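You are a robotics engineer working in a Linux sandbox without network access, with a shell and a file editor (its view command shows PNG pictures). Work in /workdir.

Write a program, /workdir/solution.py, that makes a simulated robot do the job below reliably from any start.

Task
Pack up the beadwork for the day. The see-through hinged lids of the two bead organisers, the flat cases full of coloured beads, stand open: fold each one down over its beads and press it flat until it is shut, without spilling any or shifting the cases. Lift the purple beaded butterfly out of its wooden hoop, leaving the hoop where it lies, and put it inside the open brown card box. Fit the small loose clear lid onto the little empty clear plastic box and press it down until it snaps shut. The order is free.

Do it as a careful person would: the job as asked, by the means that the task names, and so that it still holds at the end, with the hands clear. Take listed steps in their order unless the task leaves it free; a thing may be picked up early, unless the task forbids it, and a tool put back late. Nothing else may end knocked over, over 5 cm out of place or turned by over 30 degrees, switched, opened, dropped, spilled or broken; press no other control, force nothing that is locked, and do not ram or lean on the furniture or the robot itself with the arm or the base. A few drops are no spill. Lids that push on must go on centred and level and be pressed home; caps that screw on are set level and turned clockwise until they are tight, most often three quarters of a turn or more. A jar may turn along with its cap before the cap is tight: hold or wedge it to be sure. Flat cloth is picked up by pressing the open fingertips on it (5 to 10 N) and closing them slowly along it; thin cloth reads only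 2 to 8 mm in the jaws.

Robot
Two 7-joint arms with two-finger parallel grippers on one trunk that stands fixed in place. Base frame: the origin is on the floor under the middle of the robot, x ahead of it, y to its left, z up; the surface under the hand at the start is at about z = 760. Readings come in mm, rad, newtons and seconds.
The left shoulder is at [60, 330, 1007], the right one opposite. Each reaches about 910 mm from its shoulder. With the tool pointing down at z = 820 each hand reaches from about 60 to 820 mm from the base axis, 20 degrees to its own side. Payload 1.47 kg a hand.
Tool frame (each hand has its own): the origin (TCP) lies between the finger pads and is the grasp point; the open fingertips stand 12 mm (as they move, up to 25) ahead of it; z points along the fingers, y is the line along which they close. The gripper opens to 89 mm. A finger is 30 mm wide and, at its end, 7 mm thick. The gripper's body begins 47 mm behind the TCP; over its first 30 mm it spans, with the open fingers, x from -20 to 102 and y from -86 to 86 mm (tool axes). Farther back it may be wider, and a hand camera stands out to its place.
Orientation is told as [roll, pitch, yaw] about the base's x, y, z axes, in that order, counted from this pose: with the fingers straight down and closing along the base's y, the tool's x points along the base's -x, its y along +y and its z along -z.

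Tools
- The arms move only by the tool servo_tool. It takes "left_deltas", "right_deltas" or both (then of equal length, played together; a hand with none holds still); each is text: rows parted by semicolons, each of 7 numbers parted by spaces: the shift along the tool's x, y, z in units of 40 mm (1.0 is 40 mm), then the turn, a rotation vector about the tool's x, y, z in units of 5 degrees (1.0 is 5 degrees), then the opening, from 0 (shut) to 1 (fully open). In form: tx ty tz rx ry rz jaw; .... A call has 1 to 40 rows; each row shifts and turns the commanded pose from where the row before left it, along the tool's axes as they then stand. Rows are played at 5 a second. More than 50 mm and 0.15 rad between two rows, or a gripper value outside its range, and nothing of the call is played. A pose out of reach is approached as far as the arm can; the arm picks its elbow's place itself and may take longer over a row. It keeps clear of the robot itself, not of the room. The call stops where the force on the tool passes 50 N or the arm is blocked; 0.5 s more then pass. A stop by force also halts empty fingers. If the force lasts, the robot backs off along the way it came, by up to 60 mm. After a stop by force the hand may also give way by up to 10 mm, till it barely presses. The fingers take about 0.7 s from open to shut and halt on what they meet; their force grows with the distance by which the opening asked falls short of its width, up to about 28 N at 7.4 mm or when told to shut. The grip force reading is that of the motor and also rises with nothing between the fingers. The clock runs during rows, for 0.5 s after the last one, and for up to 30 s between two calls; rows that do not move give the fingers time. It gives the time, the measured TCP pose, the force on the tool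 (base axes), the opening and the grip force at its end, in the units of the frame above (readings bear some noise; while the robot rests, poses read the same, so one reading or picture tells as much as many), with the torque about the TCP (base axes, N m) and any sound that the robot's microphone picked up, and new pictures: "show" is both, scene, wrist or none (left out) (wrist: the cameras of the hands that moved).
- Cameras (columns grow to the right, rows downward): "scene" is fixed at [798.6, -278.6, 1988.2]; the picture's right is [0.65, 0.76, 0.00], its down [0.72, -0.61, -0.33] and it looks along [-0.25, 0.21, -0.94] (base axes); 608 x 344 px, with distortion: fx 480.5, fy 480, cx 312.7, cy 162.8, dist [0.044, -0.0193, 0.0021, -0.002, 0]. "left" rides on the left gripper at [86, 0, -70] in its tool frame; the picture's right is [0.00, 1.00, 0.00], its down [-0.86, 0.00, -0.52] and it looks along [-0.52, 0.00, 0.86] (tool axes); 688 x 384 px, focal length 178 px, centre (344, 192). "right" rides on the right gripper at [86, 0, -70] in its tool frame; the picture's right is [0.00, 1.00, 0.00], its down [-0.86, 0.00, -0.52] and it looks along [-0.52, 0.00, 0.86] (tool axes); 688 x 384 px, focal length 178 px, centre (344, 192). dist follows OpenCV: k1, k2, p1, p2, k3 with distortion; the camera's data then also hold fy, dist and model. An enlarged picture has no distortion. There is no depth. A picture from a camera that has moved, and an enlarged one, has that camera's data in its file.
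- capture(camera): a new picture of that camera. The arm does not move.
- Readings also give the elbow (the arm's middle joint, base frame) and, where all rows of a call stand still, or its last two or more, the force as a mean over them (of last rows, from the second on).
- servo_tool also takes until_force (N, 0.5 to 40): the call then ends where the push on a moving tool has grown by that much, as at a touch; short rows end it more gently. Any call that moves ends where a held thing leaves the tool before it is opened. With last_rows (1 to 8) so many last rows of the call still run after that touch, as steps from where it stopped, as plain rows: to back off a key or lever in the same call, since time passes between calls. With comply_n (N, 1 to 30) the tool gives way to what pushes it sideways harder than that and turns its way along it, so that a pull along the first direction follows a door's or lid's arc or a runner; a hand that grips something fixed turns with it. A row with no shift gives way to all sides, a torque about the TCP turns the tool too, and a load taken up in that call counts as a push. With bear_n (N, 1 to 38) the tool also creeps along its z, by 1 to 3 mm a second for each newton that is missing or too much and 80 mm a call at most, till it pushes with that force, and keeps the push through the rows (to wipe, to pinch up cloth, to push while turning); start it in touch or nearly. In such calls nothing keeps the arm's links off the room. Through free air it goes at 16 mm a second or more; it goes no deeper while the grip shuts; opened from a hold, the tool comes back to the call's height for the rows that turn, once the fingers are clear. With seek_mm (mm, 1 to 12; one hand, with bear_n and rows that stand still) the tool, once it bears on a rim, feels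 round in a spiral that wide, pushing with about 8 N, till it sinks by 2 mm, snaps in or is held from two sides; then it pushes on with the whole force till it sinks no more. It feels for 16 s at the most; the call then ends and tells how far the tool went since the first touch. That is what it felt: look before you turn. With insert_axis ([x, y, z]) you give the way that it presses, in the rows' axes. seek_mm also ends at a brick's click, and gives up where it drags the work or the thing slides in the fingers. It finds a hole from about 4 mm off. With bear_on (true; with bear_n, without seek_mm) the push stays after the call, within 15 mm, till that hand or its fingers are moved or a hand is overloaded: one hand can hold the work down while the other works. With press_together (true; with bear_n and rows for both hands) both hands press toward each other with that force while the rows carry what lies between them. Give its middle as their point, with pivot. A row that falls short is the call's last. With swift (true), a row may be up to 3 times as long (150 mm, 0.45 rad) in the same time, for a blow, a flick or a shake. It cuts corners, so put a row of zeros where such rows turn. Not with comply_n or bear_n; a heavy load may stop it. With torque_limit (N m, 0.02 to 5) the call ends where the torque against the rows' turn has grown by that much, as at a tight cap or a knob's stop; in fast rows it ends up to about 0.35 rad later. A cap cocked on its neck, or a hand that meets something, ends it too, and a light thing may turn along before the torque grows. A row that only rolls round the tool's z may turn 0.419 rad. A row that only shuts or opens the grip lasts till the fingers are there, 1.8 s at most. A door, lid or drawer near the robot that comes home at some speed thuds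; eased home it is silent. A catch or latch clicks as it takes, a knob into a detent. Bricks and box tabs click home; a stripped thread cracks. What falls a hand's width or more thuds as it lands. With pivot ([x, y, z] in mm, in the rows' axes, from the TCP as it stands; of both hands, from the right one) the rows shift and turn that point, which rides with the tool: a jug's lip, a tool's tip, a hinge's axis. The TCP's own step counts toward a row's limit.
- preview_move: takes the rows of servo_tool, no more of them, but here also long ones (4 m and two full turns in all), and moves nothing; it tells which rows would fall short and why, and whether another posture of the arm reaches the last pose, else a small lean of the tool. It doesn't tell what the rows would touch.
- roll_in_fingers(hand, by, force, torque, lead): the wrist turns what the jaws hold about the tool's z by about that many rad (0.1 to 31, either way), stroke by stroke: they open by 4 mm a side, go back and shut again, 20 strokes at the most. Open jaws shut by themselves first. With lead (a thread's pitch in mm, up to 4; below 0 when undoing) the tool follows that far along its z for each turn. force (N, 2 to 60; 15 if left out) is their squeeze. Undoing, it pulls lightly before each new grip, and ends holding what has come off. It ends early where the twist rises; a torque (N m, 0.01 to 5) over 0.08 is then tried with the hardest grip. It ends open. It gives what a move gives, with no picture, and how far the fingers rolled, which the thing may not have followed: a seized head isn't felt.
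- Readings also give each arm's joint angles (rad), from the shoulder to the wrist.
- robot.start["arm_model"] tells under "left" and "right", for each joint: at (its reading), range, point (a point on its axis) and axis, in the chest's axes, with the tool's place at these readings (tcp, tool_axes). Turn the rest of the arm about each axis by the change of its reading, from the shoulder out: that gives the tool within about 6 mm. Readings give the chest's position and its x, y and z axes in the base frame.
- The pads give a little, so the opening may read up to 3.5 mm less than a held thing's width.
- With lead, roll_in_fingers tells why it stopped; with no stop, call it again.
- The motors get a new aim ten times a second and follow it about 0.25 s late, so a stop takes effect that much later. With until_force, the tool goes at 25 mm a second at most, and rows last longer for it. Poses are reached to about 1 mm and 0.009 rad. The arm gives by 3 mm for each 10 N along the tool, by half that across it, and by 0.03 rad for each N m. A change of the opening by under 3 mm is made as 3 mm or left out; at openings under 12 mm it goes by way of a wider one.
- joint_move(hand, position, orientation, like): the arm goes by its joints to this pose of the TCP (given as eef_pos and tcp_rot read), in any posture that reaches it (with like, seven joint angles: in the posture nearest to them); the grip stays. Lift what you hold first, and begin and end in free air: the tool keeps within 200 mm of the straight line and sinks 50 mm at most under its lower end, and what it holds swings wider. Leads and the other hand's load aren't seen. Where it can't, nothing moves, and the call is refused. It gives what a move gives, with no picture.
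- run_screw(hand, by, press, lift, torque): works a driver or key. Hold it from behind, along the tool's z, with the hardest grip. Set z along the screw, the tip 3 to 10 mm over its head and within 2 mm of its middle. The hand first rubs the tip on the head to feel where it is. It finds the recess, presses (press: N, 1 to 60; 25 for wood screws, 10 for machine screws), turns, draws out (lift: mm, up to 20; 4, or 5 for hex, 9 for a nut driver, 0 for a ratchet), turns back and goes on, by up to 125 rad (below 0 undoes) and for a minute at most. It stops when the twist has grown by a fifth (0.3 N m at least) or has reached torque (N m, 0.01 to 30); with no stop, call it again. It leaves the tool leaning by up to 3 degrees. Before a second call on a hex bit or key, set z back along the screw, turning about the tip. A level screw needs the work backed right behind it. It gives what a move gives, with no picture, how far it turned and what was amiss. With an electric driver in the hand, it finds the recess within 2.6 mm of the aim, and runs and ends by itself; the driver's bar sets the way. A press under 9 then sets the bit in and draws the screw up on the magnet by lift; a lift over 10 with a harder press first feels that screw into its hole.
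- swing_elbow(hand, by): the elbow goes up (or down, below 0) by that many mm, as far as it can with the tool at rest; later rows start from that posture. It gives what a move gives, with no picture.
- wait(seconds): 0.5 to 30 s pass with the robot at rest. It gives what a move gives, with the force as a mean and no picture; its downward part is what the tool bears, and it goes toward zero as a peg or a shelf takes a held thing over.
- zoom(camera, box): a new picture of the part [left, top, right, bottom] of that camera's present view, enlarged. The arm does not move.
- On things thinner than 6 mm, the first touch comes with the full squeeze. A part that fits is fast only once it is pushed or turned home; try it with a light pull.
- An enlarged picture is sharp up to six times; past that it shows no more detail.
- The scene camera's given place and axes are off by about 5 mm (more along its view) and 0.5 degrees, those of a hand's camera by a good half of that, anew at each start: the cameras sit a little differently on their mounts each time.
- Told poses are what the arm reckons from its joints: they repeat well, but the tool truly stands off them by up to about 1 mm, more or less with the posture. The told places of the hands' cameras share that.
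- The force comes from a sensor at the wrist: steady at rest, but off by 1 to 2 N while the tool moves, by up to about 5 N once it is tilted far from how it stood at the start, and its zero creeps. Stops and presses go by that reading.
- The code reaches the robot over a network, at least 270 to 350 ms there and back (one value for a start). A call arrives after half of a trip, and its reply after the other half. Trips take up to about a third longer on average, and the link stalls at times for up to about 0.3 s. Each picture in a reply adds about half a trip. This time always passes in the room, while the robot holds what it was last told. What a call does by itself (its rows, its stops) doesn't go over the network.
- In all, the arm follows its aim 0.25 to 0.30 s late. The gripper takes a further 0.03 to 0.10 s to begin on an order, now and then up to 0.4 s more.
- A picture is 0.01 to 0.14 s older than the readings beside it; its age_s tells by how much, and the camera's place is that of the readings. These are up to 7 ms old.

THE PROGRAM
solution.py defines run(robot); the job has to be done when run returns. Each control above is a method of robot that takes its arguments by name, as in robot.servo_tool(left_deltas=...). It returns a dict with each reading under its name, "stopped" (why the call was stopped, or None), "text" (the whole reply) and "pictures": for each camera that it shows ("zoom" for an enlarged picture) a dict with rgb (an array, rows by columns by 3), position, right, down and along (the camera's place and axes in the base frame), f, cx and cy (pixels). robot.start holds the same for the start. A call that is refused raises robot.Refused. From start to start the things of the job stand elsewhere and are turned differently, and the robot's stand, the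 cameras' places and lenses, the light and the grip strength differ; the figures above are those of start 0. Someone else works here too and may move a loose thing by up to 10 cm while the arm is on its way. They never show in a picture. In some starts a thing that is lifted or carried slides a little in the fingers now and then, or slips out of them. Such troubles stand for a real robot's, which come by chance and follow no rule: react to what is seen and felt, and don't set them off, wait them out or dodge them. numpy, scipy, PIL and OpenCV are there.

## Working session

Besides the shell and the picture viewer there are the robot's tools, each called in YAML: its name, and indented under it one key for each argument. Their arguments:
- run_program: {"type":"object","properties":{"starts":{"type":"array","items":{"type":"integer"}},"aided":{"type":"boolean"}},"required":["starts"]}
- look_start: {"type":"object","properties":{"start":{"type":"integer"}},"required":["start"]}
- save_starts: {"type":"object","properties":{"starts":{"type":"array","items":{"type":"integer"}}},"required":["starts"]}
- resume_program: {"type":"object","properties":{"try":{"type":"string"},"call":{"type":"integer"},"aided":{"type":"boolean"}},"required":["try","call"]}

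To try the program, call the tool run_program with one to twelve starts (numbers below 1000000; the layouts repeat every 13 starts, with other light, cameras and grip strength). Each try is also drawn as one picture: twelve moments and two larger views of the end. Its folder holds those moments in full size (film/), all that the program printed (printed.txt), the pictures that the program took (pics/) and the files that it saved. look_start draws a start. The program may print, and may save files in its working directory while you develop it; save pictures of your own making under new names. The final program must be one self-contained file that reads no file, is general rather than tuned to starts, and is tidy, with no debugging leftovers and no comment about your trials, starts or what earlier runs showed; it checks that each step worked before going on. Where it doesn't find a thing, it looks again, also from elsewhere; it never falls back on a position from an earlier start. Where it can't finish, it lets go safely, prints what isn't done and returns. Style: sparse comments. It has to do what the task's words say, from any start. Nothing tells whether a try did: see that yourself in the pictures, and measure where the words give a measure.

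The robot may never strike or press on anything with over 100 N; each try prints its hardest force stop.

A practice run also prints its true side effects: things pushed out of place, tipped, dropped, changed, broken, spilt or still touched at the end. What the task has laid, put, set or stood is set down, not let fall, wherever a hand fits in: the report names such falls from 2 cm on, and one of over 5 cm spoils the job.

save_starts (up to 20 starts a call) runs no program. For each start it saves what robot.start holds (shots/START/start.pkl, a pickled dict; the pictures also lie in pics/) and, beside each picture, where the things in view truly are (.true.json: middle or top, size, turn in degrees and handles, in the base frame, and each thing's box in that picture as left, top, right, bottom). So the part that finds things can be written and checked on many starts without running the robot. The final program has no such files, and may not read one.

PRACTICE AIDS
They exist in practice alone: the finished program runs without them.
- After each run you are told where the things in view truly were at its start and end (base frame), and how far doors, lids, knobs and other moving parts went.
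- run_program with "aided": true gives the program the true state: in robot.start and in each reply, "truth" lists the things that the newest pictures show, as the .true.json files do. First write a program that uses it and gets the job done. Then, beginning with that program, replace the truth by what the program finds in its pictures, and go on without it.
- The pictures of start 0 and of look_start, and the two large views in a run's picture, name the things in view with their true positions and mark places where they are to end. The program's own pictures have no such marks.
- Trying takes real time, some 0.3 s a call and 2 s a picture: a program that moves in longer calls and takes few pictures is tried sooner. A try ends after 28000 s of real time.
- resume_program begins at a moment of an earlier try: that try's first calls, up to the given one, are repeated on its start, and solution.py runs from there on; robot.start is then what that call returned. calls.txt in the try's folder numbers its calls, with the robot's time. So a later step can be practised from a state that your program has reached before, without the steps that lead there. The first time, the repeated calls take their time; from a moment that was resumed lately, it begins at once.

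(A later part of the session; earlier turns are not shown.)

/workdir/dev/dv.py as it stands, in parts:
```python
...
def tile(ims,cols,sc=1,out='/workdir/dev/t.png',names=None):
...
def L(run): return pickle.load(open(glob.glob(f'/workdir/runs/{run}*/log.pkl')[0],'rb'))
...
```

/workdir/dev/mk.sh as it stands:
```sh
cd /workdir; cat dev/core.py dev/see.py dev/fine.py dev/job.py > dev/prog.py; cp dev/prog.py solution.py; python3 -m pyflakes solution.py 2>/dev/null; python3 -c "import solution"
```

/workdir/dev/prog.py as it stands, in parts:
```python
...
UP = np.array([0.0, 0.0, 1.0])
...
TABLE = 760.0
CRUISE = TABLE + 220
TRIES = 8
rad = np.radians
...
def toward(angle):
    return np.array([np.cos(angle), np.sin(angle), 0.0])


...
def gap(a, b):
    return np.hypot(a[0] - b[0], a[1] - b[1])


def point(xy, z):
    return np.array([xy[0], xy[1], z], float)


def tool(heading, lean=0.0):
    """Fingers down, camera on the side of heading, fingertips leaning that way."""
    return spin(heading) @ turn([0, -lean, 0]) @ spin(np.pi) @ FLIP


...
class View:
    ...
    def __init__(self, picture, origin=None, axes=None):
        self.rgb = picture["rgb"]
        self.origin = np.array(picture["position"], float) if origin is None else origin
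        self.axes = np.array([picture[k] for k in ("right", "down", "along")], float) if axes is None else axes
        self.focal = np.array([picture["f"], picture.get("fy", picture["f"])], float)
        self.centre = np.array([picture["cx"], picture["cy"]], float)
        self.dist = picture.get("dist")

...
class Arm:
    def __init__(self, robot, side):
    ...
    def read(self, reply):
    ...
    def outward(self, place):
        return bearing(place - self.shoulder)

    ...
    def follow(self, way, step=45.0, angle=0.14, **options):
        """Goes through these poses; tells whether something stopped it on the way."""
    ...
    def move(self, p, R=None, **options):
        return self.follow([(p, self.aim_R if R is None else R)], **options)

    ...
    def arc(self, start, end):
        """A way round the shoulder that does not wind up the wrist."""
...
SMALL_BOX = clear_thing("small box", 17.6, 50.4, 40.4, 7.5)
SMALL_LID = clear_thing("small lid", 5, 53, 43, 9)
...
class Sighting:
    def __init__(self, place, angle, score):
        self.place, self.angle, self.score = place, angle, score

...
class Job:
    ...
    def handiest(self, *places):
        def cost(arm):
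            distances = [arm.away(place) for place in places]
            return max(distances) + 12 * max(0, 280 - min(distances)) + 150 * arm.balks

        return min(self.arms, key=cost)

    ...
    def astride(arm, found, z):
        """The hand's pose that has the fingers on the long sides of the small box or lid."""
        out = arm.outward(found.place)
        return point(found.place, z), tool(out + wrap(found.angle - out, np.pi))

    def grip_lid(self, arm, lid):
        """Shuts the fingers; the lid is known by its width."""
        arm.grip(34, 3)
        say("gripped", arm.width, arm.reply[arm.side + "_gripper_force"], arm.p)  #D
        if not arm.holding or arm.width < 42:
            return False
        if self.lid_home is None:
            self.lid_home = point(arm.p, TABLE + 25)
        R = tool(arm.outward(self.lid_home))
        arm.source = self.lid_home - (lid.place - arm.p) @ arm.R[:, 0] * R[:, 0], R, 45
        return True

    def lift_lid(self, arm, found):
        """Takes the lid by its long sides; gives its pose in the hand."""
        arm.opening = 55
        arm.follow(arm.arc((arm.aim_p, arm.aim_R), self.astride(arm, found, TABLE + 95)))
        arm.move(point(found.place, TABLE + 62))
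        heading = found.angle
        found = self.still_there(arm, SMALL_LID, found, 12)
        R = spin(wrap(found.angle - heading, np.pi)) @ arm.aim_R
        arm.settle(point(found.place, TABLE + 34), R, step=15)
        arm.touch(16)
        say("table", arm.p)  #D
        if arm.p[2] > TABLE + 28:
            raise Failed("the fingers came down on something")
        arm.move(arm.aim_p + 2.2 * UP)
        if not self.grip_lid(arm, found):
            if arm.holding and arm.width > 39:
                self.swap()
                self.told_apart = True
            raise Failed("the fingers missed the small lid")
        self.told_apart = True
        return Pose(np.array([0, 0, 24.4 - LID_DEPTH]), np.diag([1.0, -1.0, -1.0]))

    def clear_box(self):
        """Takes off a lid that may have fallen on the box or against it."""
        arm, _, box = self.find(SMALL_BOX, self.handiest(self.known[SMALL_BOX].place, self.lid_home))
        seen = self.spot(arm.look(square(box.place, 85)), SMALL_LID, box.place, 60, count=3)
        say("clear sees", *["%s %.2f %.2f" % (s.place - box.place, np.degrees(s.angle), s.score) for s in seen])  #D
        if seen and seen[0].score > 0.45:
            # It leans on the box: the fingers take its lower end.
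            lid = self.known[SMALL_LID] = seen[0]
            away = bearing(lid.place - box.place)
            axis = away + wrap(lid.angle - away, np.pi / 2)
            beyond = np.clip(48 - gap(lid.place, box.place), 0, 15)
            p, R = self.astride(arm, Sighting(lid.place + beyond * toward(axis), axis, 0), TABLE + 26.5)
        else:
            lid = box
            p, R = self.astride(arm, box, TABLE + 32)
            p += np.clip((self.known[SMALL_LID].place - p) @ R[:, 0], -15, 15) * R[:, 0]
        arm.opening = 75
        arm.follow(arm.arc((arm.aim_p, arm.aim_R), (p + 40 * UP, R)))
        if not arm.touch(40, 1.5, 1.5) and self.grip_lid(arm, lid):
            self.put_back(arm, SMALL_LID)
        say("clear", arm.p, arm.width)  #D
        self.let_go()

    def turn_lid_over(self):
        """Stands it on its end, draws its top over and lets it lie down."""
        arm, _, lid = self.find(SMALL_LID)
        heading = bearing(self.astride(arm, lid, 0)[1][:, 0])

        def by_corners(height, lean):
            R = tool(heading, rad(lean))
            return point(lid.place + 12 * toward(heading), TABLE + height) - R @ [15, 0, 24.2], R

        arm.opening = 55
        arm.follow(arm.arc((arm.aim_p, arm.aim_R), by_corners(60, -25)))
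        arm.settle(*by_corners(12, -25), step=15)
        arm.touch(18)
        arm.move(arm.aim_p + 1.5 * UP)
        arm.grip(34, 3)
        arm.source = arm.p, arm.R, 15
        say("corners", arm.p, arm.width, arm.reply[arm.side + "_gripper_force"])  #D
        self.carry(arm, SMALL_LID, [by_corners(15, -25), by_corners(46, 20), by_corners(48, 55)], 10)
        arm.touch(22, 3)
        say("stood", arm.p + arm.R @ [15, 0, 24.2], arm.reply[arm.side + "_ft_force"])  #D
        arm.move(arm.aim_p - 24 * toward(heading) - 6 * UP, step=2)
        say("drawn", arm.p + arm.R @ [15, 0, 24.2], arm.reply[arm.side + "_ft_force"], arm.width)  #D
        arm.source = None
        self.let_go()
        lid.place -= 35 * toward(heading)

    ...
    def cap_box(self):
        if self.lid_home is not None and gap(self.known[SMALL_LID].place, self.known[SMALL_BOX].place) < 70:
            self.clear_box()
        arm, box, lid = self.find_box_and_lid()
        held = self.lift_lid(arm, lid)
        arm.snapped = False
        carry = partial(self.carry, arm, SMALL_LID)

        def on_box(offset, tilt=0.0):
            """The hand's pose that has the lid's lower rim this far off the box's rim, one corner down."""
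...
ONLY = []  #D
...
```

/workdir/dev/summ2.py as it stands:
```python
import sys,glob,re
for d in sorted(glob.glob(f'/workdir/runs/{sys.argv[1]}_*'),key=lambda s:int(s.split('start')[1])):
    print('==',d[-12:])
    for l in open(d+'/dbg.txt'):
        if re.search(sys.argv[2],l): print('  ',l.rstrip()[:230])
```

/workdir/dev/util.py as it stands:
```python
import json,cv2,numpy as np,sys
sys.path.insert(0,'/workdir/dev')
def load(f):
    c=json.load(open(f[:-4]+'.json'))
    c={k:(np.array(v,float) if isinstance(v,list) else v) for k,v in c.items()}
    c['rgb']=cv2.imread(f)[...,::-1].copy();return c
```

```bash
cd /workdir && python3 dev/summ2.py 037 'DROP |FAILED|clear |gripped|hook|STOP|table|heard' | cut -c1-130 | grep -v "clear \[" | sed 's/stopped in row.*left the tool.*/LEFT/' | awk '/FAILED|==|missed/{print prev2; print prev; print} {prev2=prev; prev=$0}' | uniq | head -120
```

```text
== 037_start110
   4 gripped 43.30 20.70 [ 430.5 -159.2  784.2]
   6 DROP 2 0.15 [328.9  -3.6 823.9] 33.50
   7 FAILED the small lid slipped out
   12 gripped 43.30 19.50 [ 430.2 -159.3  784.2]
   14 DROP 2 0.08 [327.5  -7.  825.3] 33.50
   15 FAILED the small lid slipped out
   20 gripped 43.30 20.70 [ 430.8 -158.8  784.4]
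   22 DROP 2 0.22 [330.3   1.5 822.8] 33.50
   23 FAILED the small lid slipped out
   28 gripped 43.30 20.80 [ 429.2 -158.5  784.5]
   28 DROP 1 0.93 [322.3 -11.7 827.7] 33.50
   29 FAILED the small lid slipped out
   34 gripped 43.30 21.20 [ 432.3 -158.3  784.4]
   36 DROP 2 0.15 [324.7   1.6 823.7] 33.50
   37 FAILED the small lid slipped out
   39 clear sees [  0.6 -47.3 -12.6] 44.70 0.80 [-10.5  55.2 -12.6] 90.04 0.19
   69 FAILED the small lid is not to be seen
   74 table [ 435.7 -158.   785.2]
   74 gripped 34.70 0.10 [ 436.6 -157.6  789.8]
   74 FAILED the fingers missed the small lid
   77 table [ 434.7 -158.6  785.3]
   77 gripped 32.40 2.20 [ 435.5 -158.2  790.1]
   77 FAILED the fingers missed the small lid
   80 table [ 434.9 -158.3  785.4]
   80 gripped 34.70 1.50 [ 435.3 -158.1  789.9]
   80 FAILED the fingers missed the small lid
   83 table [ 435.8 -158.5  785.1]
   83 gripped 33.50 0.00 [ 436.6 -157.7  789.8]
   83 FAILED the fingers missed the small lid
   86 table [ 434.4 -158.7  785.3]
   86 gripped 33.90 0.00 [ 435.2 -159.   789.8]
   86 FAILED the fingers missed the small lid
   89 gripped 43.30 20.20 [ 432.8 -159.1  787. ]
   91 DROP 2 0.50 [323.2  17.9 819.5] 33.90
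   92 FAILED the small lid slipped out
   97 gripped 43.30 21.40 [ 430.1 -158.6  784.5]
   97 DROP 1 0.80 [338.7 -28.5 827.7] 33.50
   98 FAILED the small lid slipped out
   105 hook -0.31 seated -2.51 [334.7  32.2 799.5] [-0.3, -0.3, 1.2]
   105 heard snap
== 037_start111
   3 gripped 43.10 24.30 [ 430.1 -109.8  784. ]
   5 DROP 2 0.15 [ 312.  -230.4  824.4] 33.50
   6 FAILED the small lid slipped out
   11 table [ 430.7 -110.1  784.8]
   11 gripped 31.30 4.60 [ 432.5 -109.4  790.1]
   11 FAILED the fingers missed the small lid
   14 gripped 43.10 27.10 [ 427.5 -111.5  784. ]
   16 DROP 2 0.08 [ 307.9 -231.3  826.1] 34.40
   17 FAILED the small lid slipped out
   22 gripped 43.10 27.00 [ 432.  -109.2  783.8]
   24 DROP 2 0.22 [ 316.2 -234.6  823. ] 34.40
   25 FAILED the small lid slipped out
   30 gripped 43.10 27.30 [ 431.6 -110.3  784.2]
   30 DROP 1 0.93 [ 302.3 -238.   828.1] 34.40
   31 FAILED the small lid slipped out
   36 gripped 43.10 26.70 [ 429.5 -110.4  786.7]
   36 STOP right LEFT
   36 FAILED the small lid slipped out
   39 gripped 43.10 26.90 [ 422.8 -115.7  783.7]
   39 STOP right LEFT
   39 FAILED the small lid slipped out
   42 gripped 43.10 23.80 [ 421.4 -115.7  783.8]
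   42 STOP right LEFT
   42 FAILED the small lid slipped out
   47 gripped 43.10 27.20 [ 389.3 -156.4  784. ]
   49 DROP 2 0.15 [ 312.4 -235.1  824.8] 34.40
   50 FAILED the small lid slipped out
   55 gripped 43.10 24.30 [ 429.7 -110.1  783.9]
   57 DROP 2 0.50 [ 327.7 -230.8  820.3] 33.50
   58 FAILED the small lid slipped out
   63 gripped 43.10 27.00 [ 431.6 -110.   783.7]
   63 DROP 1 0.80 [ 316.1 -225.9  827.4] 34.40
   64 FAILED the small lid slipped out
   69 table [ 430.6 -110.4  784.8]
   69 gripped 33.50 0.00 [ 431.2 -109.6  789.5]
   69 FAILED the fingers missed the small lid
   72 table [ 431.6 -110.1  784.9]
   72 gripped 34.40 0.10 [ 432.8 -110.3  789.4]
   72 FAILED the fingers missed the small lid
   79 hook 1.67 seated -0.90 [ 344.8 -230.4  801.1] [0.2, 0.3, 0.9]
   79 heard snap
== 037_start112
   3 gripped 43.20 23.20 [ 430.  -109.5  784. ]
   5 DROP 2 0.15 [222.6 -46.  824.3] 33.60
   6 FAILED the small lid slipped out
   11 gripped 43.20 19.70 [ 430.2 -108.5  784. ]
   13 DROP 2 0.08 [221.6 -51.2 825.4] 33.60
   14 FAILED the small lid slipped out
   19 gripped 43.20 22.40 [ 430.4 -109.4  784. ]
   21 DROP 2 0.22 [227.3 -45.4 823.3] 33.60
   22 FAILED the small lid slipped out
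   27 gripped 43.20 22.70 [ 430.  -110.   784.1]
   27 DROP 1 0.93 [217.8 -56.8 827.5] 33.60
   28 FAILED the small lid slipped out
   33 gripped 43.20 22.90 [ 429.5 -110.1  784. ]
   35 DROP 2 0.15 [223.9 -47.8 825.6] 33.60
   36 FAILED the small lid slipped out
   41 gripped 43.20 22.70 [ 430.  -108.5  784.1]
   43 DROP 2 0.50 [236.6 -33.9 821.1] 33.60
   44 FAILED the small lid slipped out
   49 table [ 436.5 -104.8  785. ]
   49 gripped 33.60 0.10 [ 437.2 -104.7  790. ]
   49 FAILED the fingers missed the small lid
   52 gripped 43.20 22.60 [ 434.9 -101.2  784.1]
   52 DROP 1 0.80 [256.  -55.6 828.5] 33.60
   53 FAILED the small lid slipped out
   58 table [ 430.2 -107.6  784.8]
   58 gripped 33.60 0.10 [ 431.2 -106.9  789.7]
   58 FAILED the fingers missed the small lid
   61 table [ 430.6 -107.6  785.1]
   61 gripped 34.40 0.80 [ 431.9 -106.7  789.8]
   61 FAILED the fingers missed the small lid
```

```bash
cd /workdir && sed -n '/^73 /,/^74 FAILED/p' runs/037_start110/dbg.txt; sed -n '/^8 clear sees/,/^14 gripped/p' runs/037_start111/dbg.txt; sed -n '/^39 clear sees/,/^44 /p' runs/037_start110/dbg.txt; cd dev; python3 - <<'EOF'
from dv import *
a=L('037_start110');b=L('037_start111');c=L('037_start112')
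tile([a[i]['rgb'] for i in (39,40,74,89)]+[b[i]['rgb'] for i in (11,14,69,72)]+[c[i]['rgb'] for i in (49,52,58,61)],4,.7)
EOF
```

```text
73 sight small lid [ 435.6 -157.9  765. ] 112.75 1.30
73 genuine small lid [ 435.9 -158.1  765.    -0.    -0.   113.3] 0.98 opacity 0.47
74 sight small lid [ 434.7 -157.6  765. ] 112.80 1.37
74 genuine small lid [ 435.1 -158.4  765.    -0.    -0.   113.3] 0.95 opacity 0.53
74 table [ 435.7 -158.   785.2]
74 gripped 34.70 0.10 [ 436.6 -157.6  789.8]
74 FAILED the fingers missed the small lid
8 clear sees [-38.2  23.8 -12.6] 55.86 0.74
8 gripped 53.60 27.30 [ 304.4 -200.7  786.5]
8 carry [ 428.2 -111.1  829.6] 53.60 27.60
8 clear [ 427.9 -111.3  786.4] 53.60
9 sight small box [ 344.8 -226.4  777.6] 8.13 1.47
9 genuine small box [ 344.6 -226.5  777.6   -0.    -0.     8.4] 1.00 opacity 0.74
10 sight small lid [ 429.9 -109.6  765. ] 120.71 1.32
10 genuine small lid [ 430.  -109.7  765.    -0.     0.   121.1] 0.96 opacity 0.47
11 sight small lid [ 429.7 -110.   765. ] 121.22 1.27
11 genuine small lid [ 430.2 -110.2  765.     0.     0.   121.2] 0.94 opacity 0.48
11 table [ 430.7 -110.1  784.8]
11 gripped 31.30 4.60 [ 432.5 -109.4  790.1]
11 FAILED the fingers missed the small lid
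12 sight small box [ 344.6 -226.5  777.6] 8.39 1.46
12 genuine small box [ 344.5 -226.5  777.6   -0.    -0.     8.5] 1.00 opacity 0.73
13 sight small lid [ 427.8 -111.6  765. ] 120.21 1.34
13 genuine small lid [ 428.  -111.7  765.    -0.     0.   120.5] 0.98 opacity 0.55
14 sight small lid [ 427.2 -111.1  765. ] 120.40 1.40
14 genuine small lid [ 427.6 -111.8  765.    -0.    -0.   120.5] 0.95 opacity 0.59
14 table [ 427.5 -111.5  781.9]
14 gripped 43.10 27.10 [ 427.5 -111.5  784. ]
39 clear sees [  0.6 -47.3 -12.6] 44.70 0.80 [-10.5  55.2 -12.6] 90.04 0.19
39 clear [339.4 -15.2 794.3] 74.50
40 sight small box [337.4  33.1 777.6] 68.94 1.41
40 genuine small box [337.1  33.3 777.6  -0.    0.   69.6] 0.99 opacity 0.79
41 sight small lid [338.7  -9.4 765. ] 47.58 0.93
41 genuine small lid [335.8  -7.  765.1   0.   -0.   48.7] 0.48 opacity 0.21
42 sight small lid [338.7  -9.3 765. ] 47.42 0.90
42 candidates small lid [750.    4.2] 0.84 [804.3  46.5] 0.79 [ 920.6 -374.6] 0.73 [923.6 -48.1] 0.73
43 sight small lid [759.2  -1.9 765. ] 161.00 0.75
44 sight small lid [808.9  53.1 765. ] 99.49 0.82
```

View /workdir/dev/t.png

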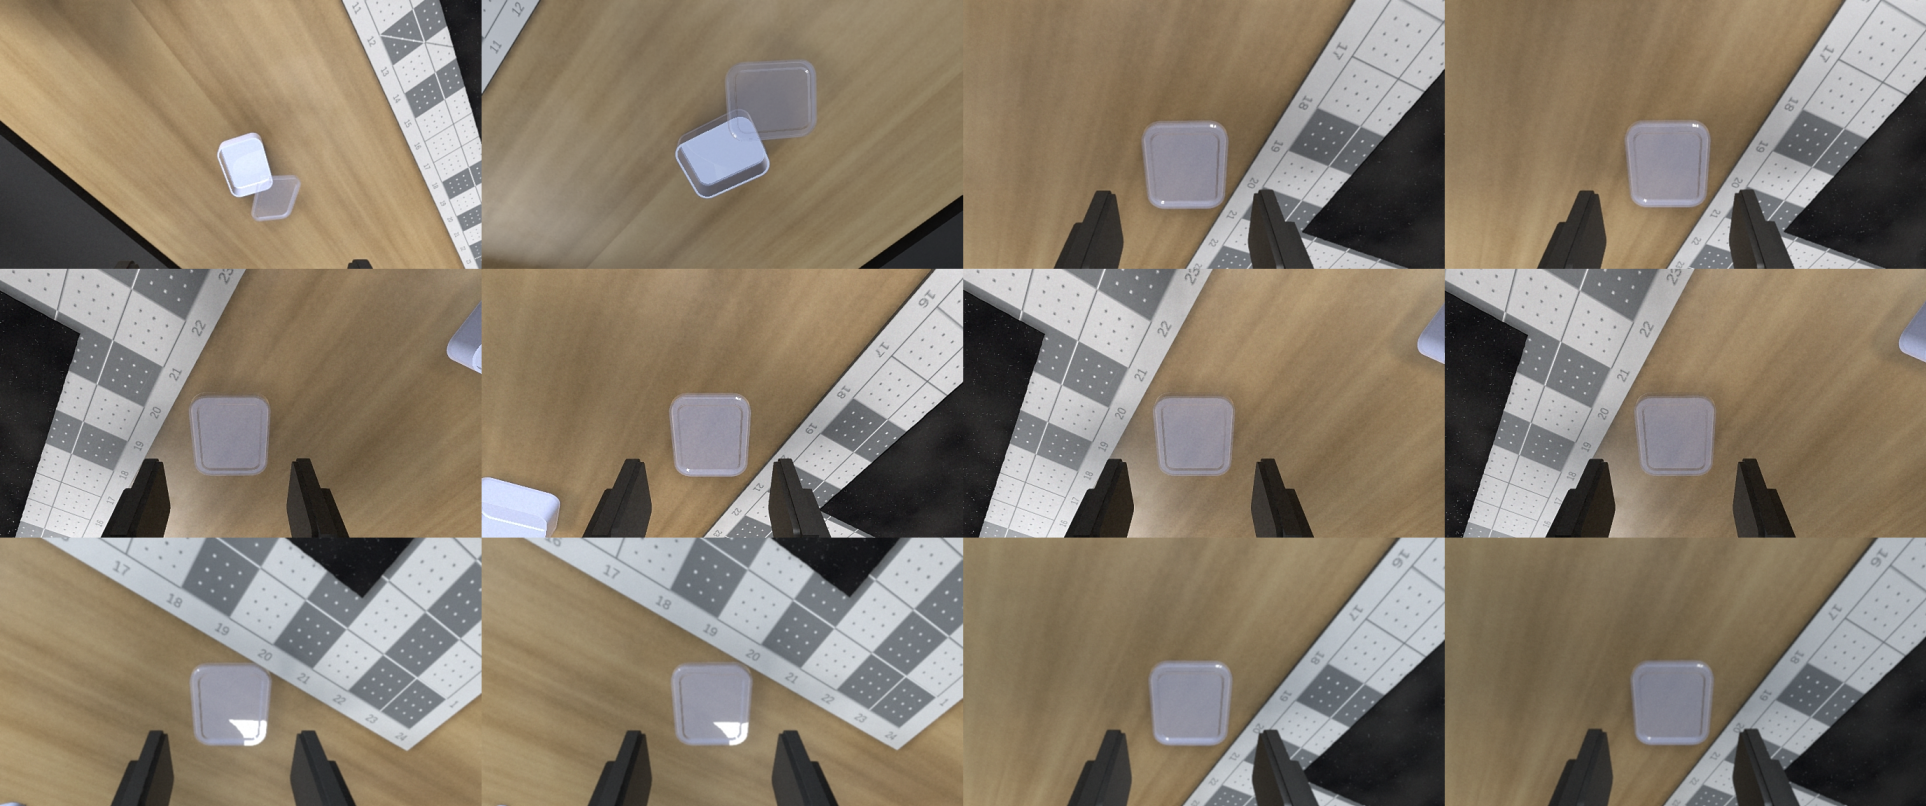

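```bash
cd /workdir && python3 - <<'EOF'
s=open('dev/job.py').read()
s=s.replace('''        if self.lid_home is None:
            self.lid_home = point(arm.p, TABLE + 25)
        R = tool(arm.outward(self.lid_home))
        arm.source = self.lid_home - (lid.place - arm.p) @ arm.R[:, 0] * R[:, 0], R, 45
''','''        self.lid_home = self.lid_home or Sighting(lid.place.copy(), lid.angle)
        p, R = self.astride(arm, self.lid_home, TABLE + 25)
        arm.source = p - (lid.place - arm.p) @ arm.R[:, 0] * R[:, 0], R, 45
''')
s=s.replace("self.handiest(self.known[SMALL_BOX].place, self.lid_home))","self.handiest(self.known[SMALL_BOX].place, self.lid_home.place))")
s=s.replace("self.known[SMALL_LID].place, self.known[SMALL_BOX].place) < 70","self.known[SMALL_LID].place, self.known[SMALL_BOX].place) < 70")
s=s.replace("if self.lid_home is not None and gap(","if self.lid_home and gap(")
s=s.replace("Sighting(lid.place + beyond * toward(axis), axis, 0)","Sighting(lid.place + beyond * toward(axis), axis)")
s=s.replace('''        arm.opening = 55
        arm.follow(arm.arc((arm.aim_p, arm.aim_R), self.astride(arm, found, TABLE + 95)))''','''        arm.opening = 49.5
        arm.follow(arm.arc((arm.aim_p, arm.aim_R), self.astride(arm, found, TABLE + 95)))''')
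s=s.replace("arm.move(arm.aim_p + 2.2 * UP)","arm.move(arm.aim_p + 1.5 * UP)")
s=s.replace('''        arm.opening = 55
        arm.follow(arm.arc((arm.aim_p, arm.aim_R), by_corners''','''        arm.opening = 51
        arm.follow(arm.arc((arm.aim_p, arm.aim_R), by_corners''')
open('dev/job.py','w').write(s)
s=open('dev/see.py').read()
s=s.replace("def __init__(self, place, angle, score):","def __init__(self, place, angle, score=0.0):")
open('dev/see.py','w').write(s)
s=open('dev/core.py').read()
s=s.replace("TRIES = 8","TRIES = 10")
open('dev/core.py','w').write(s)
EOF
sh dev/mk.sh
cat > dev/inj_b.py <<'EOF'
ONLY[:]=['organiser','butterfly']
DROPS={}
_init=Job.__init__
def init(self, robot):
    _init(self, robot)
    g=np.random.default_rng(int(robot.start["pictures"]["scene"]["rgb"].sum())//100000+SEED)
    DROPS['butterfly']=[(int(g.random()<0.7), round(float(g.uniform(0.1,1)),2)) for _ in range(3)]
    print(DROPS)
Job.__init__=init
TRIES=10
SEED=0
EOF
cat dev/prog.py dev/inj.py dev/inj_b.py > solution.py; python3 -c "import solution"; grep -h " table " runs/02[4-8]*/dbg.txt | awk '{print $NF}' | sort | uniq -c
```

```text
      1 781.7]
      2 781.8]
      2 781.9]
      6 782.1]
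      2 782.2]
      2 782.3]
      1 782.4]
      1 782.5]
      1 782.6]
      1 782.7]
      1 782.9]
      1 792.6]
      3 ]
```

run_program:
  starts: [104,105,110,111]

```text
start 104: the program ran to its end; ended at 459 s after 251 calls; force stops 0; side effects: none; picture: runs/038_start104/film.png
truly, at the start (base frame, mm): cut bead organiser lid middle [709.0, -113.0, 831.0], turned to 91.0 degrees (shut 0.0, open 180.0); seed bead organiser lid middle [676.0, 189.0, 846.0], turned to 91.0 degrees (shut 0.0, open 180.0); beaded felt butterfly middle [828.0, 15.0, 777.0], turned -90.0 degrees; brown gift box top [312.0, 259.0, 761.0], turned 69.0 degrees; small findings box middle [306.0, 87.0, 769.0], turned 149.0 degrees; spray bottle trigger middle [398.0, -747.0, 935.0], turned to -0.0 degrees (shut 0.0, open 20.0); spray bottle middle [435.0, -747.0, 870.0], turned 0.0 degrees; brown gift box lid middle [420.0, -630.0, 767.0], turned -90.0 degrees; brown gift box middle [312.0, 259.0, 777.0], turned 69.0 degrees; rubber stamp middle [305.0, -740.0, 799.0], turned -10.0 degrees; iron heat dial middle [715.0, -670.0, 844.0], turned to 0.0 degrees (shut 0.0, open 270.0); order card middle [295.0, -625.0, 760.0], turned -93.0 degrees; ink pad lid middle [373.0, -832.0, 762.0], turned to 180.0 degrees (shut 0.0, open 180.0); iron middle [700.0, -670.0, 841.0], turned 0.0 degrees; ink pad middle [299.0, -832.0, 766.0], turned -90.0 degrees; hand vacuum middle [664.0, -832.0, 836.0], turned 0.0 degrees
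truly, at the end (base frame, mm): cut bead organiser lid middle [747.0, -73.0, 786.0], turned to -0.0 degrees (shut 0.0, open 180.0); seed bead organiser lid middle [729.0, 140.0, 786.0], turned to -0.0 degrees (shut 0.0, open 180.0); beaded felt butterfly middle [324.0, 259.0, 764.0], turned 23.0 degrees; brown gift box top [312.0, 259.0, 761.0], turned 69.0 degrees; small findings box middle [306.0, 87.0, 769.0], turned 149.0 degrees; order card middle [295.0, -625.0, 760.0], turned -93.0 degrees; rubber stamp middle [305.0, -740.0, 799.0], turned -10.0 degrees; spray bottle middle [435.0, -747.0, 870.0], turned 0.0 degrees; brown gift box lid middle [420.0, -630.0, 767.0], turned -90.0 degrees; lilac floss skein middle [356.0, 774.0, 768.0], turned -101.0 degrees; ink pad middle [299.0, -832.0, 766.0], turned -90.0 degrees
truly, parts that move: cut bead organiser lid turns from 0 (shut) to 180 (open) degrees: 91 at the start, -0 to 91 on the way, -0 at the end; seed bead organiser lid turns from 0 (shut) to 180 (open) degrees: 91 at the start, -0 to 91 on the way, -0 at the end; spray bottle trigger turns from 0 (shut) to 20 (open) degrees: -0 at the start, -0 to -0 on the way, -0 at the end; iron heat dial turns from 0 (shut) to 270 (open) degrees: 0 at the start, 0 to 0 on the way, 0 at the end; ink pad lid turns from 0 (shut) to 180 (open) degrees: 180 at the start, 180 to 180 on the way, 180 at the end; embroidery hoop thumbscrew turns from 0 (shut) to 1440 (open) degrees: -0 at the start, -0 to -0 on the way, 0 at the end
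{'butterfly': [(1, 0.35), (1, 0.64), (1, 0.92)]}
Trying to put the butterfly in the card box: the butterfly slipped out.
Trying to put the butterfly in the card box: the fingers missed the butterfly.
Trying to put the butterfly in the card box: the butterfly slipped out.
Trying to put the butterfly in the card box: the butterfly slipped out.
All done.

start 105: the program ran to its end; ended at 320 s after 164 calls; force stops 0; side effects: none; picture: runs/038_start105/film.png
truly, at the start (base frame, mm): cut bead organiser lid middle [659.0, -113.0, 831.0], turned to 91.0 degrees (shut 0.0, open 180.0); seed bead organiser lid middle [626.0, 189.0, 846.0], turned to 91.0 degrees (shut 0.0, open 180.0); beaded felt butterfly middle [778.0, 15.0, 777.0], turned -90.0 degrees; brown gift box top [302.0, 291.0, 761.0], turned -11.0 degrees; small findings box middle [335.0, -69.0, 769.0], turned -35.0 degrees; brown gift box middle [302.0, 291.0, 777.0], turned -11.0 degrees; small findings box lid middle [430.0, -160.0, 763.0], turned -90.0 degrees; tailor's chalk middle [562.0, -293.0, 763.0], turned -55.0 degrees; seed bead organiser middle [679.0, 140.0, 775.0], turned 47.0 degrees
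truly, at the end (base frame, mm): cut bead organiser lid middle [697.0, -73.0, 786.0], turned to -0.0 degrees (shut 0.0, open 180.0); seed bead organiser lid middle [679.0, 141.0, 786.0], turned to -0.0 degrees (shut 0.0, open 180.0); beaded felt butterfly middle [300.0, 302.0, 764.0], turned 125.0 degrees; brown gift box top [302.0, 291.0, 761.0], turned -11.0 degrees; small findings box middle [335.0, -69.0, 769.0], turned -35.0 degrees; spray bottle trigger middle [348.0, -747.0, 935.0], turned to -0.0 degrees (shut 0.0, open 20.0); spray bottle middle [385.0, -747.0, 870.0], turned 0.0 degrees; order card middle [245.0, -625.0, 760.0], turned -93.0 degrees; brown gift box lid middle [370.0, -630.0, 767.0], turned -90.0 degrees; rubber stamp middle [255.0, -740.0, 799.0], turned -10.0 degrees; lilac floss skein middle [306.0, 774.0, 768.0], turned -101.0 degrees; coral floss skein middle [495.0, 512.0, 767.0], turned -92.0 degrees; ink pad middle [249.0, -832.0, 766.0], turned -90.0 degrees; teal floss skein middle [519.0, 510.0, 767.0], turned -89.0 degrees; ink pad lid middle [323.0, -832.0, 762.0], turned to 180.0 degrees (shut 0.0, open 180.0)
truly, parts that move: cut bead organiser lid turns from 0 (shut) to 180 (open) degrees: 91 at the start, -0 to 91 on the way, -0 at the end; seed bead organiser lid turns from 0 (shut) to 180 (open) degrees: 91 at the start, -0 to 91 on the way, -0 at the end; spray bottle trigger turns from 0 (shut) to 20 (open) degrees: -0 at the start, -0 to -0 on the way, -0 at the end; ink pad lid turns from 0 (shut) to 180 (open) degrees: 180 at the start, 180 to 180 on the way, 180 at the end; iron heat dial turns from 0 (shut) to 270 (open) degrees: 0 at the start, 0 to 0 on the way, 0 at the end; bead spinner power button slides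 from 0 (shut) to 2 (open) mm: -0 at the start, -0 to -0 on the way, -0 at the end; embroidery hoop thumbscrew turns from 0 (shut) to 1440 (open) degrees: -0 at the start, -0 to -0 on the way, 0 at the end
{'butterfly': [(1, 0.35), (1, 0.64), (1, 0.92)]}
Trying to put the butterfly in the card box: the butterfly slipped out.
All done.

start 110: the program ran to its end; ended at 412 s after 225 calls; force stops 0; side effects: none; picture: runs/038_start110/film.png
truly, at the start (base frame, mm): cut bead organiser lid middle [659.0, -113.0, 831.0], turned to 91.0 degrees (shut 0.0, open 180.0); seed bead organiser lid middle [626.0, 189.0, 846.0], turned to 91.0 degrees (shut 0.0, open 180.0); beaded felt butterfly middle [778.0, 15.0, 777.0], turned -90.0 degrees; brown gift box top [344.0, 301.0, 761.0], turned 30.0 degrees; small findings box middle [343.0, 26.0, 769.0], turned 66.0 degrees; small findings box lid middle [430.0, -160.0, 763.0], turned -90.0 degrees; tailor's chalk middle [562.0, -294.0, 763.0], turned -55.0 degrees; brown gift box middle [344.0, 301.0, 777.0], turned 30.0 degrees; cut bead organiser middle [698.0, -72.0, 775.0], turned 137.0 degrees
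truly, at the end (base frame, mm): cut bead organiser lid middle [697.0, -73.0, 786.0], turned to -0.0 degrees (shut 0.0, open 180.0); seed bead organiser lid middle [679.0, 140.0, 786.0], turned to -0.0 degrees (shut 0.0, open 180.0); beaded felt butterfly middle [333.0, 304.0, 764.0], turned 165.0 degrees; brown gift box top [343.0, 297.0, 761.0], turned 31.0 degrees; small findings box middle [343.0, 26.0, 769.0], turned 66.0 degrees; spray bottle middle [385.0, -747.0, 870.0], turned 0.0 degrees; order card middle [245.0, -625.0, 760.0], turned -93.0 degrees; brown gift box lid middle [370.0, -630.0, 767.0], turned -90.0 degrees; rubber stamp middle [255.0, -740.0, 799.0], turned -10.0 degrees; lilac floss skein middle [306.0, 774.0, 768.0], turned -101.0 degrees; coral floss skein middle [495.0, 512.0, 767.0], turned -92.0 degrees; ink pad middle [249.0, -832.0, 766.0], turned -90.0 degrees; teal floss skein middle [519.0, 510.0, 767.0], turned -89.0 degrees; ink pad lid middle [323.0, -832.0, 762.0], turned to 180.0 degrees (shut 0.0, open 180.0)
truly, parts that move: cut bead organiser lid turns from 0 (shut) to 180 (open) degrees: 91 at the start, -0 to 91 on the way, -0 at the end; seed bead organiser lid turns from 0 (shut) to 180 (open) degrees: 91 at the start, -0 to 91 on the way, -0 at the end; ink pad lid turns from 0 (shut) to 180 (open) degrees: 180 at the start, 180 to 180 on the way, 180 at the end; iron heat dial turns from 0 (shut) to 270 (open) degrees: 0 at the start, 0 to 0 on the way, 0 at the end; bead spinner power button slides from 0 (shut) to 2 (open) mm: -0 at the start, -0 to -0 on the way, -0 at the end; embroidery hoop thumbscrew turns from 0 (shut) to 1440 (open) degrees: -0 at the start, -0 to -0 on the way, 0 at the end; light box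 power button slides from 0 (shut) to 2 (open) mm: -0 at the start, -0 to -0 on the way, -0 at the end
{'butterfly': [(1, 0.98), (0, 0.87), (0, 0.62)]}
Trying to put the butterfly in the card box: the butterfly slipped out.
Trying to put the butterfly in the card box: the butterfly slipped out.
Trying to put the butterfly in the card box: the butterfly slipped out.
All done.

start 111: the program ran to its end; ended at 506 s after 281 calls; force stops 0; side effects: none; picture: runs/038_start111/film.png
truly, at the start (base frame, mm): cut bead organiser lid middle [659.0, -63.0, 831.0], turned to 91.0 degrees (shut 0.0, open 180.0); seed bead organiser lid middle [626.0, 239.0, 846.0], turned to 91.0 degrees (shut 0.0, open 180.0); beaded felt butterfly middle [778.0, 65.0, 777.0], turned -90.0 degrees; brown gift box top [315.0, 328.0, 761.0], turned -166.0 degrees; small findings box middle [345.0, -226.0, 769.0], turned -172.0 degrees; spray bottle trigger middle [348.0, -697.0, 935.0], turned to -0.0 degrees (shut 0.0, open 20.0); spray bottle middle [385.0, -697.0, 870.0], turned 0.0 degrees; iron heat dial middle [665.0, -620.0, 844.0], turned to 0.0 degrees (shut 0.0, open 270.0); hand vacuum power button middle [694.0, -782.0, 912.0], slid to -0.0 (shut 0.0, open 2.0); brown gift box middle [315.0, 328.0, 777.0], turned -166.0 degrees; brown gift box lid middle [370.0, -580.0, 767.0], turned -90.0 degrees; iron middle [650.0, -620.0, 841.0], turned 0.0 degrees; hand vacuum middle [614.0, -782.0, 836.0], turned 0.0 degrees; rubber stamp middle [255.0, -690.0, 799.0], turned -10.0 degrees; silicone iron rest middle [650.0, -620.0, 762.0], turned -90.0 degrees; ink pad lid middle [323.0, -782.0, 762.0], turned to 180.0 degrees (shut 0.0, open 180.0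)
truly, at the end (base frame, mm): cut bead organiser lid middle [697.0, -23.0, 786.0], turned to -0.0 degrees (shut 0.0, open 180.0); seed bead organiser lid middle [679.0, 190.0, 786.0], turned to -0.0 degrees (shut 0.0, open 180.0); beaded felt butterfly middle [307.0, 338.0, 764.0], turned 147.0 degrees; brown gift box top [313.0, 328.0, 761.0], turned -167.0 degrees; small findings box middle [345.0, -226.0, 769.0], turned -172.0 degrees; spray bottle trigger middle [348.0, -697.0, 935.0], turned to -0.0 degrees (shut 0.0, open 20.0); spray bottle middle [385.0, -697.0, 870.0], turned 0.0 degrees; rubber stamp middle [255.0, -690.0, 799.0], turned -10.0 degrees; order card middle [245.0, -575.0, 760.0], turned -93.0 degrees; brown gift box lid middle [370.0, -580.0, 767.0], turned -90.0 degrees; ink pad middle [249.0, -782.0, 766.0], turned -90.0 degrees; ink pad lid middle [323.0, -782.0, 762.0], turned to 180.0 degrees (shut 0.0, open 180.0); coral floss skein middle [495.0, 562.0, 767.0], turned -92.0 degrees; lilac floss skein middle [306.0, 824.0, 768.0], turned -101.0 degrees; brown gift box middle [313.0, 328.0, 777.0], turned -167.0 degrees; teal floss skein middle [519.0, 560.0, 767.0], turned -89.0 degrees
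truly, parts that move: cut bead organiser lid turns from 0 (shut) to 180 (open) degrees: 91 at the start, -0 to 91 on the way, -0 at the end; seed bead organiser lid turns from 0 (shut) to 180 (open) degrees: 91 at the start, -0 to 91 on the way, -0 at the end; spray bottle trigger turns from 0 (shut) to 20 (open) degrees: -0 at the start, -0 to -0 on the way, -0 at the end; iron heat dial turns from 0 (shut) to 270 (open) degrees: 0 at the start, 0 to 0 on the way, 0 at the end; hand vacuum power button slides from 0 (shut) to 2 (open) mm: -0 at the start, -0 to -0 on the way, -0 at the end; ink pad lid turns from 0 (shut) to 180 (open) degrees: 180 at the start, 180 to 180 on the way, 180 at the end; embroidery hoop thumbscrew turns from 0 (shut) to 1440 (open) degrees: -0 at the start, -0 to -0 on the way, 0 at the end; light box power button slides from 0 (shut) to 2 (open) mm: -0 at the start, -0 to -0 on the way, -0 at the end
{'butterfly': [(1, 0.62), (1, 0.64), (0, 0.23)]}
Trying to put the butterfly in the card box: the fingers missed the butterfly.
Trying to put the butterfly in the card box: the butterfly slipped out.
Trying to put the butterfly in the card box: the butterfly slipped out.
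Trying to put the butterfly in the card box: the butterfly slipped out.
Trying to put the butterfly in the card box: the butterfly slipped out.
All done.
```

```bash
cd /workdir && python3 dev/summ2.py 038 'DROP |FAILED|butterfly \[.*\] 0|relook|corner|gripped|lifted|STOP|set down' | grep -v "sight" | cut -c1-130 | sed 's/stopped in row.*left the tool.*is now the measured one/LEFT/'
```

```text
== 038_start104
   -1 candidates butterfly [826.8   9.5] 1.36 [820.3 -86.7] 0.79
   11 butterfly [833.2  19.3 776.9  -1.4  -7.7 -18.4] 0.60
   12 relook left 30.00 0 [833.7  19.  777.7  -0.4  -7.2 -18.8] 0.44
   12 corner [ 4.6 -0.4 -0.1] [0.3, -0.2, 0.2]
   12 gripped 10.40 11.40
   12 lifted 9.70 7.60
   12 DROP 1 0.35 [656.6 125.1 879.4] 6.80
   13 FAILED the butterfly slipped out
   17 butterfly [665.6 120.1 789.2   2.8   0.3  24.9] 0.62
   18 relook left 15.00 0 [666.9 120.5 790.    2.4   1.3  23.8] 0.54
   18 corner [5.4 0.  1.5] [-0.3, -0.1, -0.2]
   18 gripped 6.10 0.00
   18 lifted 6.10 0.00
   18 FAILED the fingers missed the butterfly
   22 butterfly [664.4 123.3 789.1   2.2   0.4  25.4] 0.59
   23 relook left 15.00 0 [665.5 123.7 789.9   2.    1.2  24.4] 0.51
   23 corner [ 5.3 -0.   1.4] [-0.3, -0.2, -0.2]
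   23 gripped 11.20 10.90
   23 lifted 10.10 8.40
   23 DROP 1 0.64 [430.1 200.4 879.9] 7.20
   24 FAILED the butterfly slipped out
   28 butterfly [432.8 208.7 761.2   1.3   0.7 -80.8] 0.68
   29 relook left 15.00 0 [433.1 208.7 762.1   1.2   0.2 -81.7] 0.54
   29 corner [ 4.2 -0.4  2.3] [-0.3, -0.2, -0.8]
   29 gripped 11.20 11.90
   29 lifted 9.40 7.00
   29 DROP 1 0.92 [306.4 241.8 880.6] 6.80
   30 FAILED the butterfly slipped out
   34 butterfly [ 316.1  246.7  763.1    0.9   -0.6 -133.5] 0.66
   35 relook left 15.00 0 [ 316.2  246.4  763.9    1.     0.2 -134.1] 0.54
   35 corner [5.3 0.  1.7] [-0.5, 0.2, -0.4]
   35 gripped 11.20 12.10
   35 lifted 9.70 7.70
   36 set down [319.1 263.3 763.4] True
   39 butterfly [317.7 262.4 763.1   0.8  -1.1  94.3] 0.70
== 038_start105
   -1 candidates butterfly [789.1  31. ] 1.32 [780.5 -65.8] 0.72
   11 butterfly [784.   17.8 778.5  -0.8  -8.  -18.9] 0.55
   12 relook left 15.00 0 [784.8  18.1 779.1  -0.4  -7.6 -18.9] 0.51
   12 corner [ 4.7  0.5 -0.5] [-0.1, 0.4, -0.1]
   12 gripped 11.50 12.90
   12 lifted 10.10 7.30
   12 DROP 1 0.35 [615.9 147.5 878.2] 6.50
   13 FAILED the butterfly slipped out
   17 butterfly [622.7 150.8 789.7   0.7  -0.3 -71.4] 0.67
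   18 relook left 15.00 0 [623.2 150.  790.4   0.6  -0.2 -71.6] 0.53
   18 corner [5.6 1.  1.2] [0.4, 0.3, -0.3]
   18 gripped 12.10 11.80
   18 lifted 10.40 7.90
   18 DROP 1 0.64 [409.8 249.  878.7] 12.80
   20 set down [297.5 296.9 764.5] True
   23 butterfly [ 298.2  296.2  763.9    1.2   -0.7 -163.7] 0.71
== 038_start110
   -1 candidates butterfly [784.   19.3] 1.36 [736.1 -78.1] 0.78
   11 butterfly [784.4  18.9 777.8  -0.9  -8.5 -18.9] 0.58
   12 relook left 15.00 0 [784.7  18.7 778.3  -0.2  -7.9 -19.2] 0.51
   12 corner [ 5.3  0.2 -0.3] [-0.6, 0.0, 0.3]
   12 gripped 12.10 10.70
   12 lifted 10.50 7.40
   12 DROP 1 0.98 [329.5 292.4 877.4] 6.20
   13 FAILED the butterfly slipped out
   17 butterfly [ 346.5  303.2  764.3    1.4   -0.3 -121.8] 0.66
   18 relook left 15.00 0 [ 345.1  302.2  764.4    1.4   -0.4 -122.6] 0.57
   18 corner [ 5.1 -0.5  1.4] [-0.1, -0.3, 0.4]
   18 gripped 12.50 11.30
   18 lifted 10.50 7.10
   18 DROP 0 0.87 [333.3 285.7 876.2] 6.20
   19 FAILED the butterfly slipped out
   23 butterfly [ 339.3  298.1  763.     1.5   -1.1 -119.1] 0.67
   24 relook left 15.00 0 [ 338.3  297.8  763.7    1.4   -0.6 -120.1] 0.56
   24 corner [5.2 1.1 1.9] [0.2, -0.4, 0.3]
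   24 gripped 12.10 11.00
   24 lifted 10.90 9.30
   24 DROP 0 0.62 [328.4 280.6 858.5] 5.90
   25 FAILED the butterfly slipped out
   29 butterfly [ 336.6  293.1  764.2    1.4   -0.7 -112.8] 0.68
   30 relook left 15.00 0 [ 335.4  292.2  764.6    1.5   -0.6 -113.8] 0.57
   30 corner [5.3 0.2 1.1] [-0.3, -0.4, 0.6]
   30 gripped 12.10 10.70
   30 lifted 10.10 6.40
   31 set down [333.9 297.9 764.1] True
   34 butterfly [ 335.7  298.3  763.4    1.4   -0.7 -123.3] 0.65
== 038_start111
   -1 candidates butterfly [786.7  69.7] 1.32 [737.8 -25.9] 0.77
   11 butterfly [784.5  69.6 777.9  -1.4  -8.4 -18.6] 0.60
   12 relook left 15.00 0 [784.9  69.5 778.4  -0.8  -8.1 -18.9] 0.49
   12 corner [ 5.4 -0.7  0.4] [0.5, 0.3, 0.4]
   12 gripped 10.50 11.20
   12 STOP left LEFT [800.4  64.
   12 lifted 5.90 0.00
   12 FAILED the fingers missed the butterfly
   16 butterfly [791.5  65.  778.7  -1.   -9.  -19.2] 0.64
   17 relook left 15.00 0 [792.4  64.8 779.3  -0.5  -8.5 -19.7] 0.51
   17 corner [ 5.1 -0.3 -0.8] [0.1, -0.4, 0.2]
   17 gripped 11.20 12.60
   17 lifted 9.90 8.80
   17 DROP 1 0.62 [500.4 265.2 878.6] 7.80
   18 FAILED the butterfly slipped out
   22 butterfly [514.5 267.1 765.6   4.   -0.4 -94.4] 0.68
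   23 relook left 15.00 0 [514.7 267.5 766.6   3.3  -0.2 -95.2] 0.45
   23 corner [5.2 0.4 2.4] [0.4, -0.3, 0.0]
   23 gripped 12.10 13.60
   23 lifted 9.60 7.70
   23 DROP 1 0.64 [372.  305.9 881. ] 7.10
   24 FAILED the butterfly slipped out
   28 butterfly [ 403.2  308.4  793.7  -25.8  -19.4 -113.6] 0.59
   29 relook left 15.00 0 [ 402.6  308.4  795.   -24.8  -19.2 -114.6] 0.52
   29 corner [ 5.8 -0.9  1.3] [-0.7, 0.7, 0.3]
   29 gripped 11.50 10.40
   29 lifted 9.90 7.00
   29 DROP 0 0.23 [407.9 294.  853.8] 6.80
   30 FAILED the butterfly slipped out
   34 butterfly [ 400.2  302.6  795.3  -23.8  -21.9 -115. ] 0.61
   35 relook left 15.00 0 [ 399.7  302.5  796.4  -22.7  -21.6 -115.9] 0.52
   35 corner [5.7 0.1 1.2] [-1.0, 0.6, 0.2]
   35 gripped 12.10 13.50
   35 lifted 9.90 8.70
   35 STOP left LEFT [334.  314.
   35 FAILED the butterfly slipped out
   39 butterfly [ 357.6  312.1  791.7   23.9   14.9 -128.9] 0.61
   40 relook left 15.00 0 [ 356.9  311.7  792.2   24.1   15.9 -129.2] 0.55
   40 corner [4.1 1.1 1.3] [-0.1, -0.5, 0.1]
   40 gripped 12.10 14.00
   40 lifted 9.90 7.30
   41 set down [305.4 331.9 764.5] True
   44 butterfly [ 308.1  331.5  763.8    1.2   -0.7 -141.3] 0.67
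```

```bash
cd /workdir && cat dev/prog.py dev/inj.py dev/inj_b.py > solution.py; cat >> solution.py <<'EOF'
def init(self, robot):
    _init(self, robot)
    g=np.random.default_rng(int(robot.start["pictures"]["scene"]["rgb"].astype(np.int64).sum()))
    DROPS['butterfly']=[(0, round(float(g.uniform(0.05,1)),2)) for _ in range(2)]+[(1, round(float(g.uniform(0.02,0.2)),2))]
    print(DROPS)
Job.__init__=init
EOF
python3 -c "import solution"
```

```text
(no output)
```

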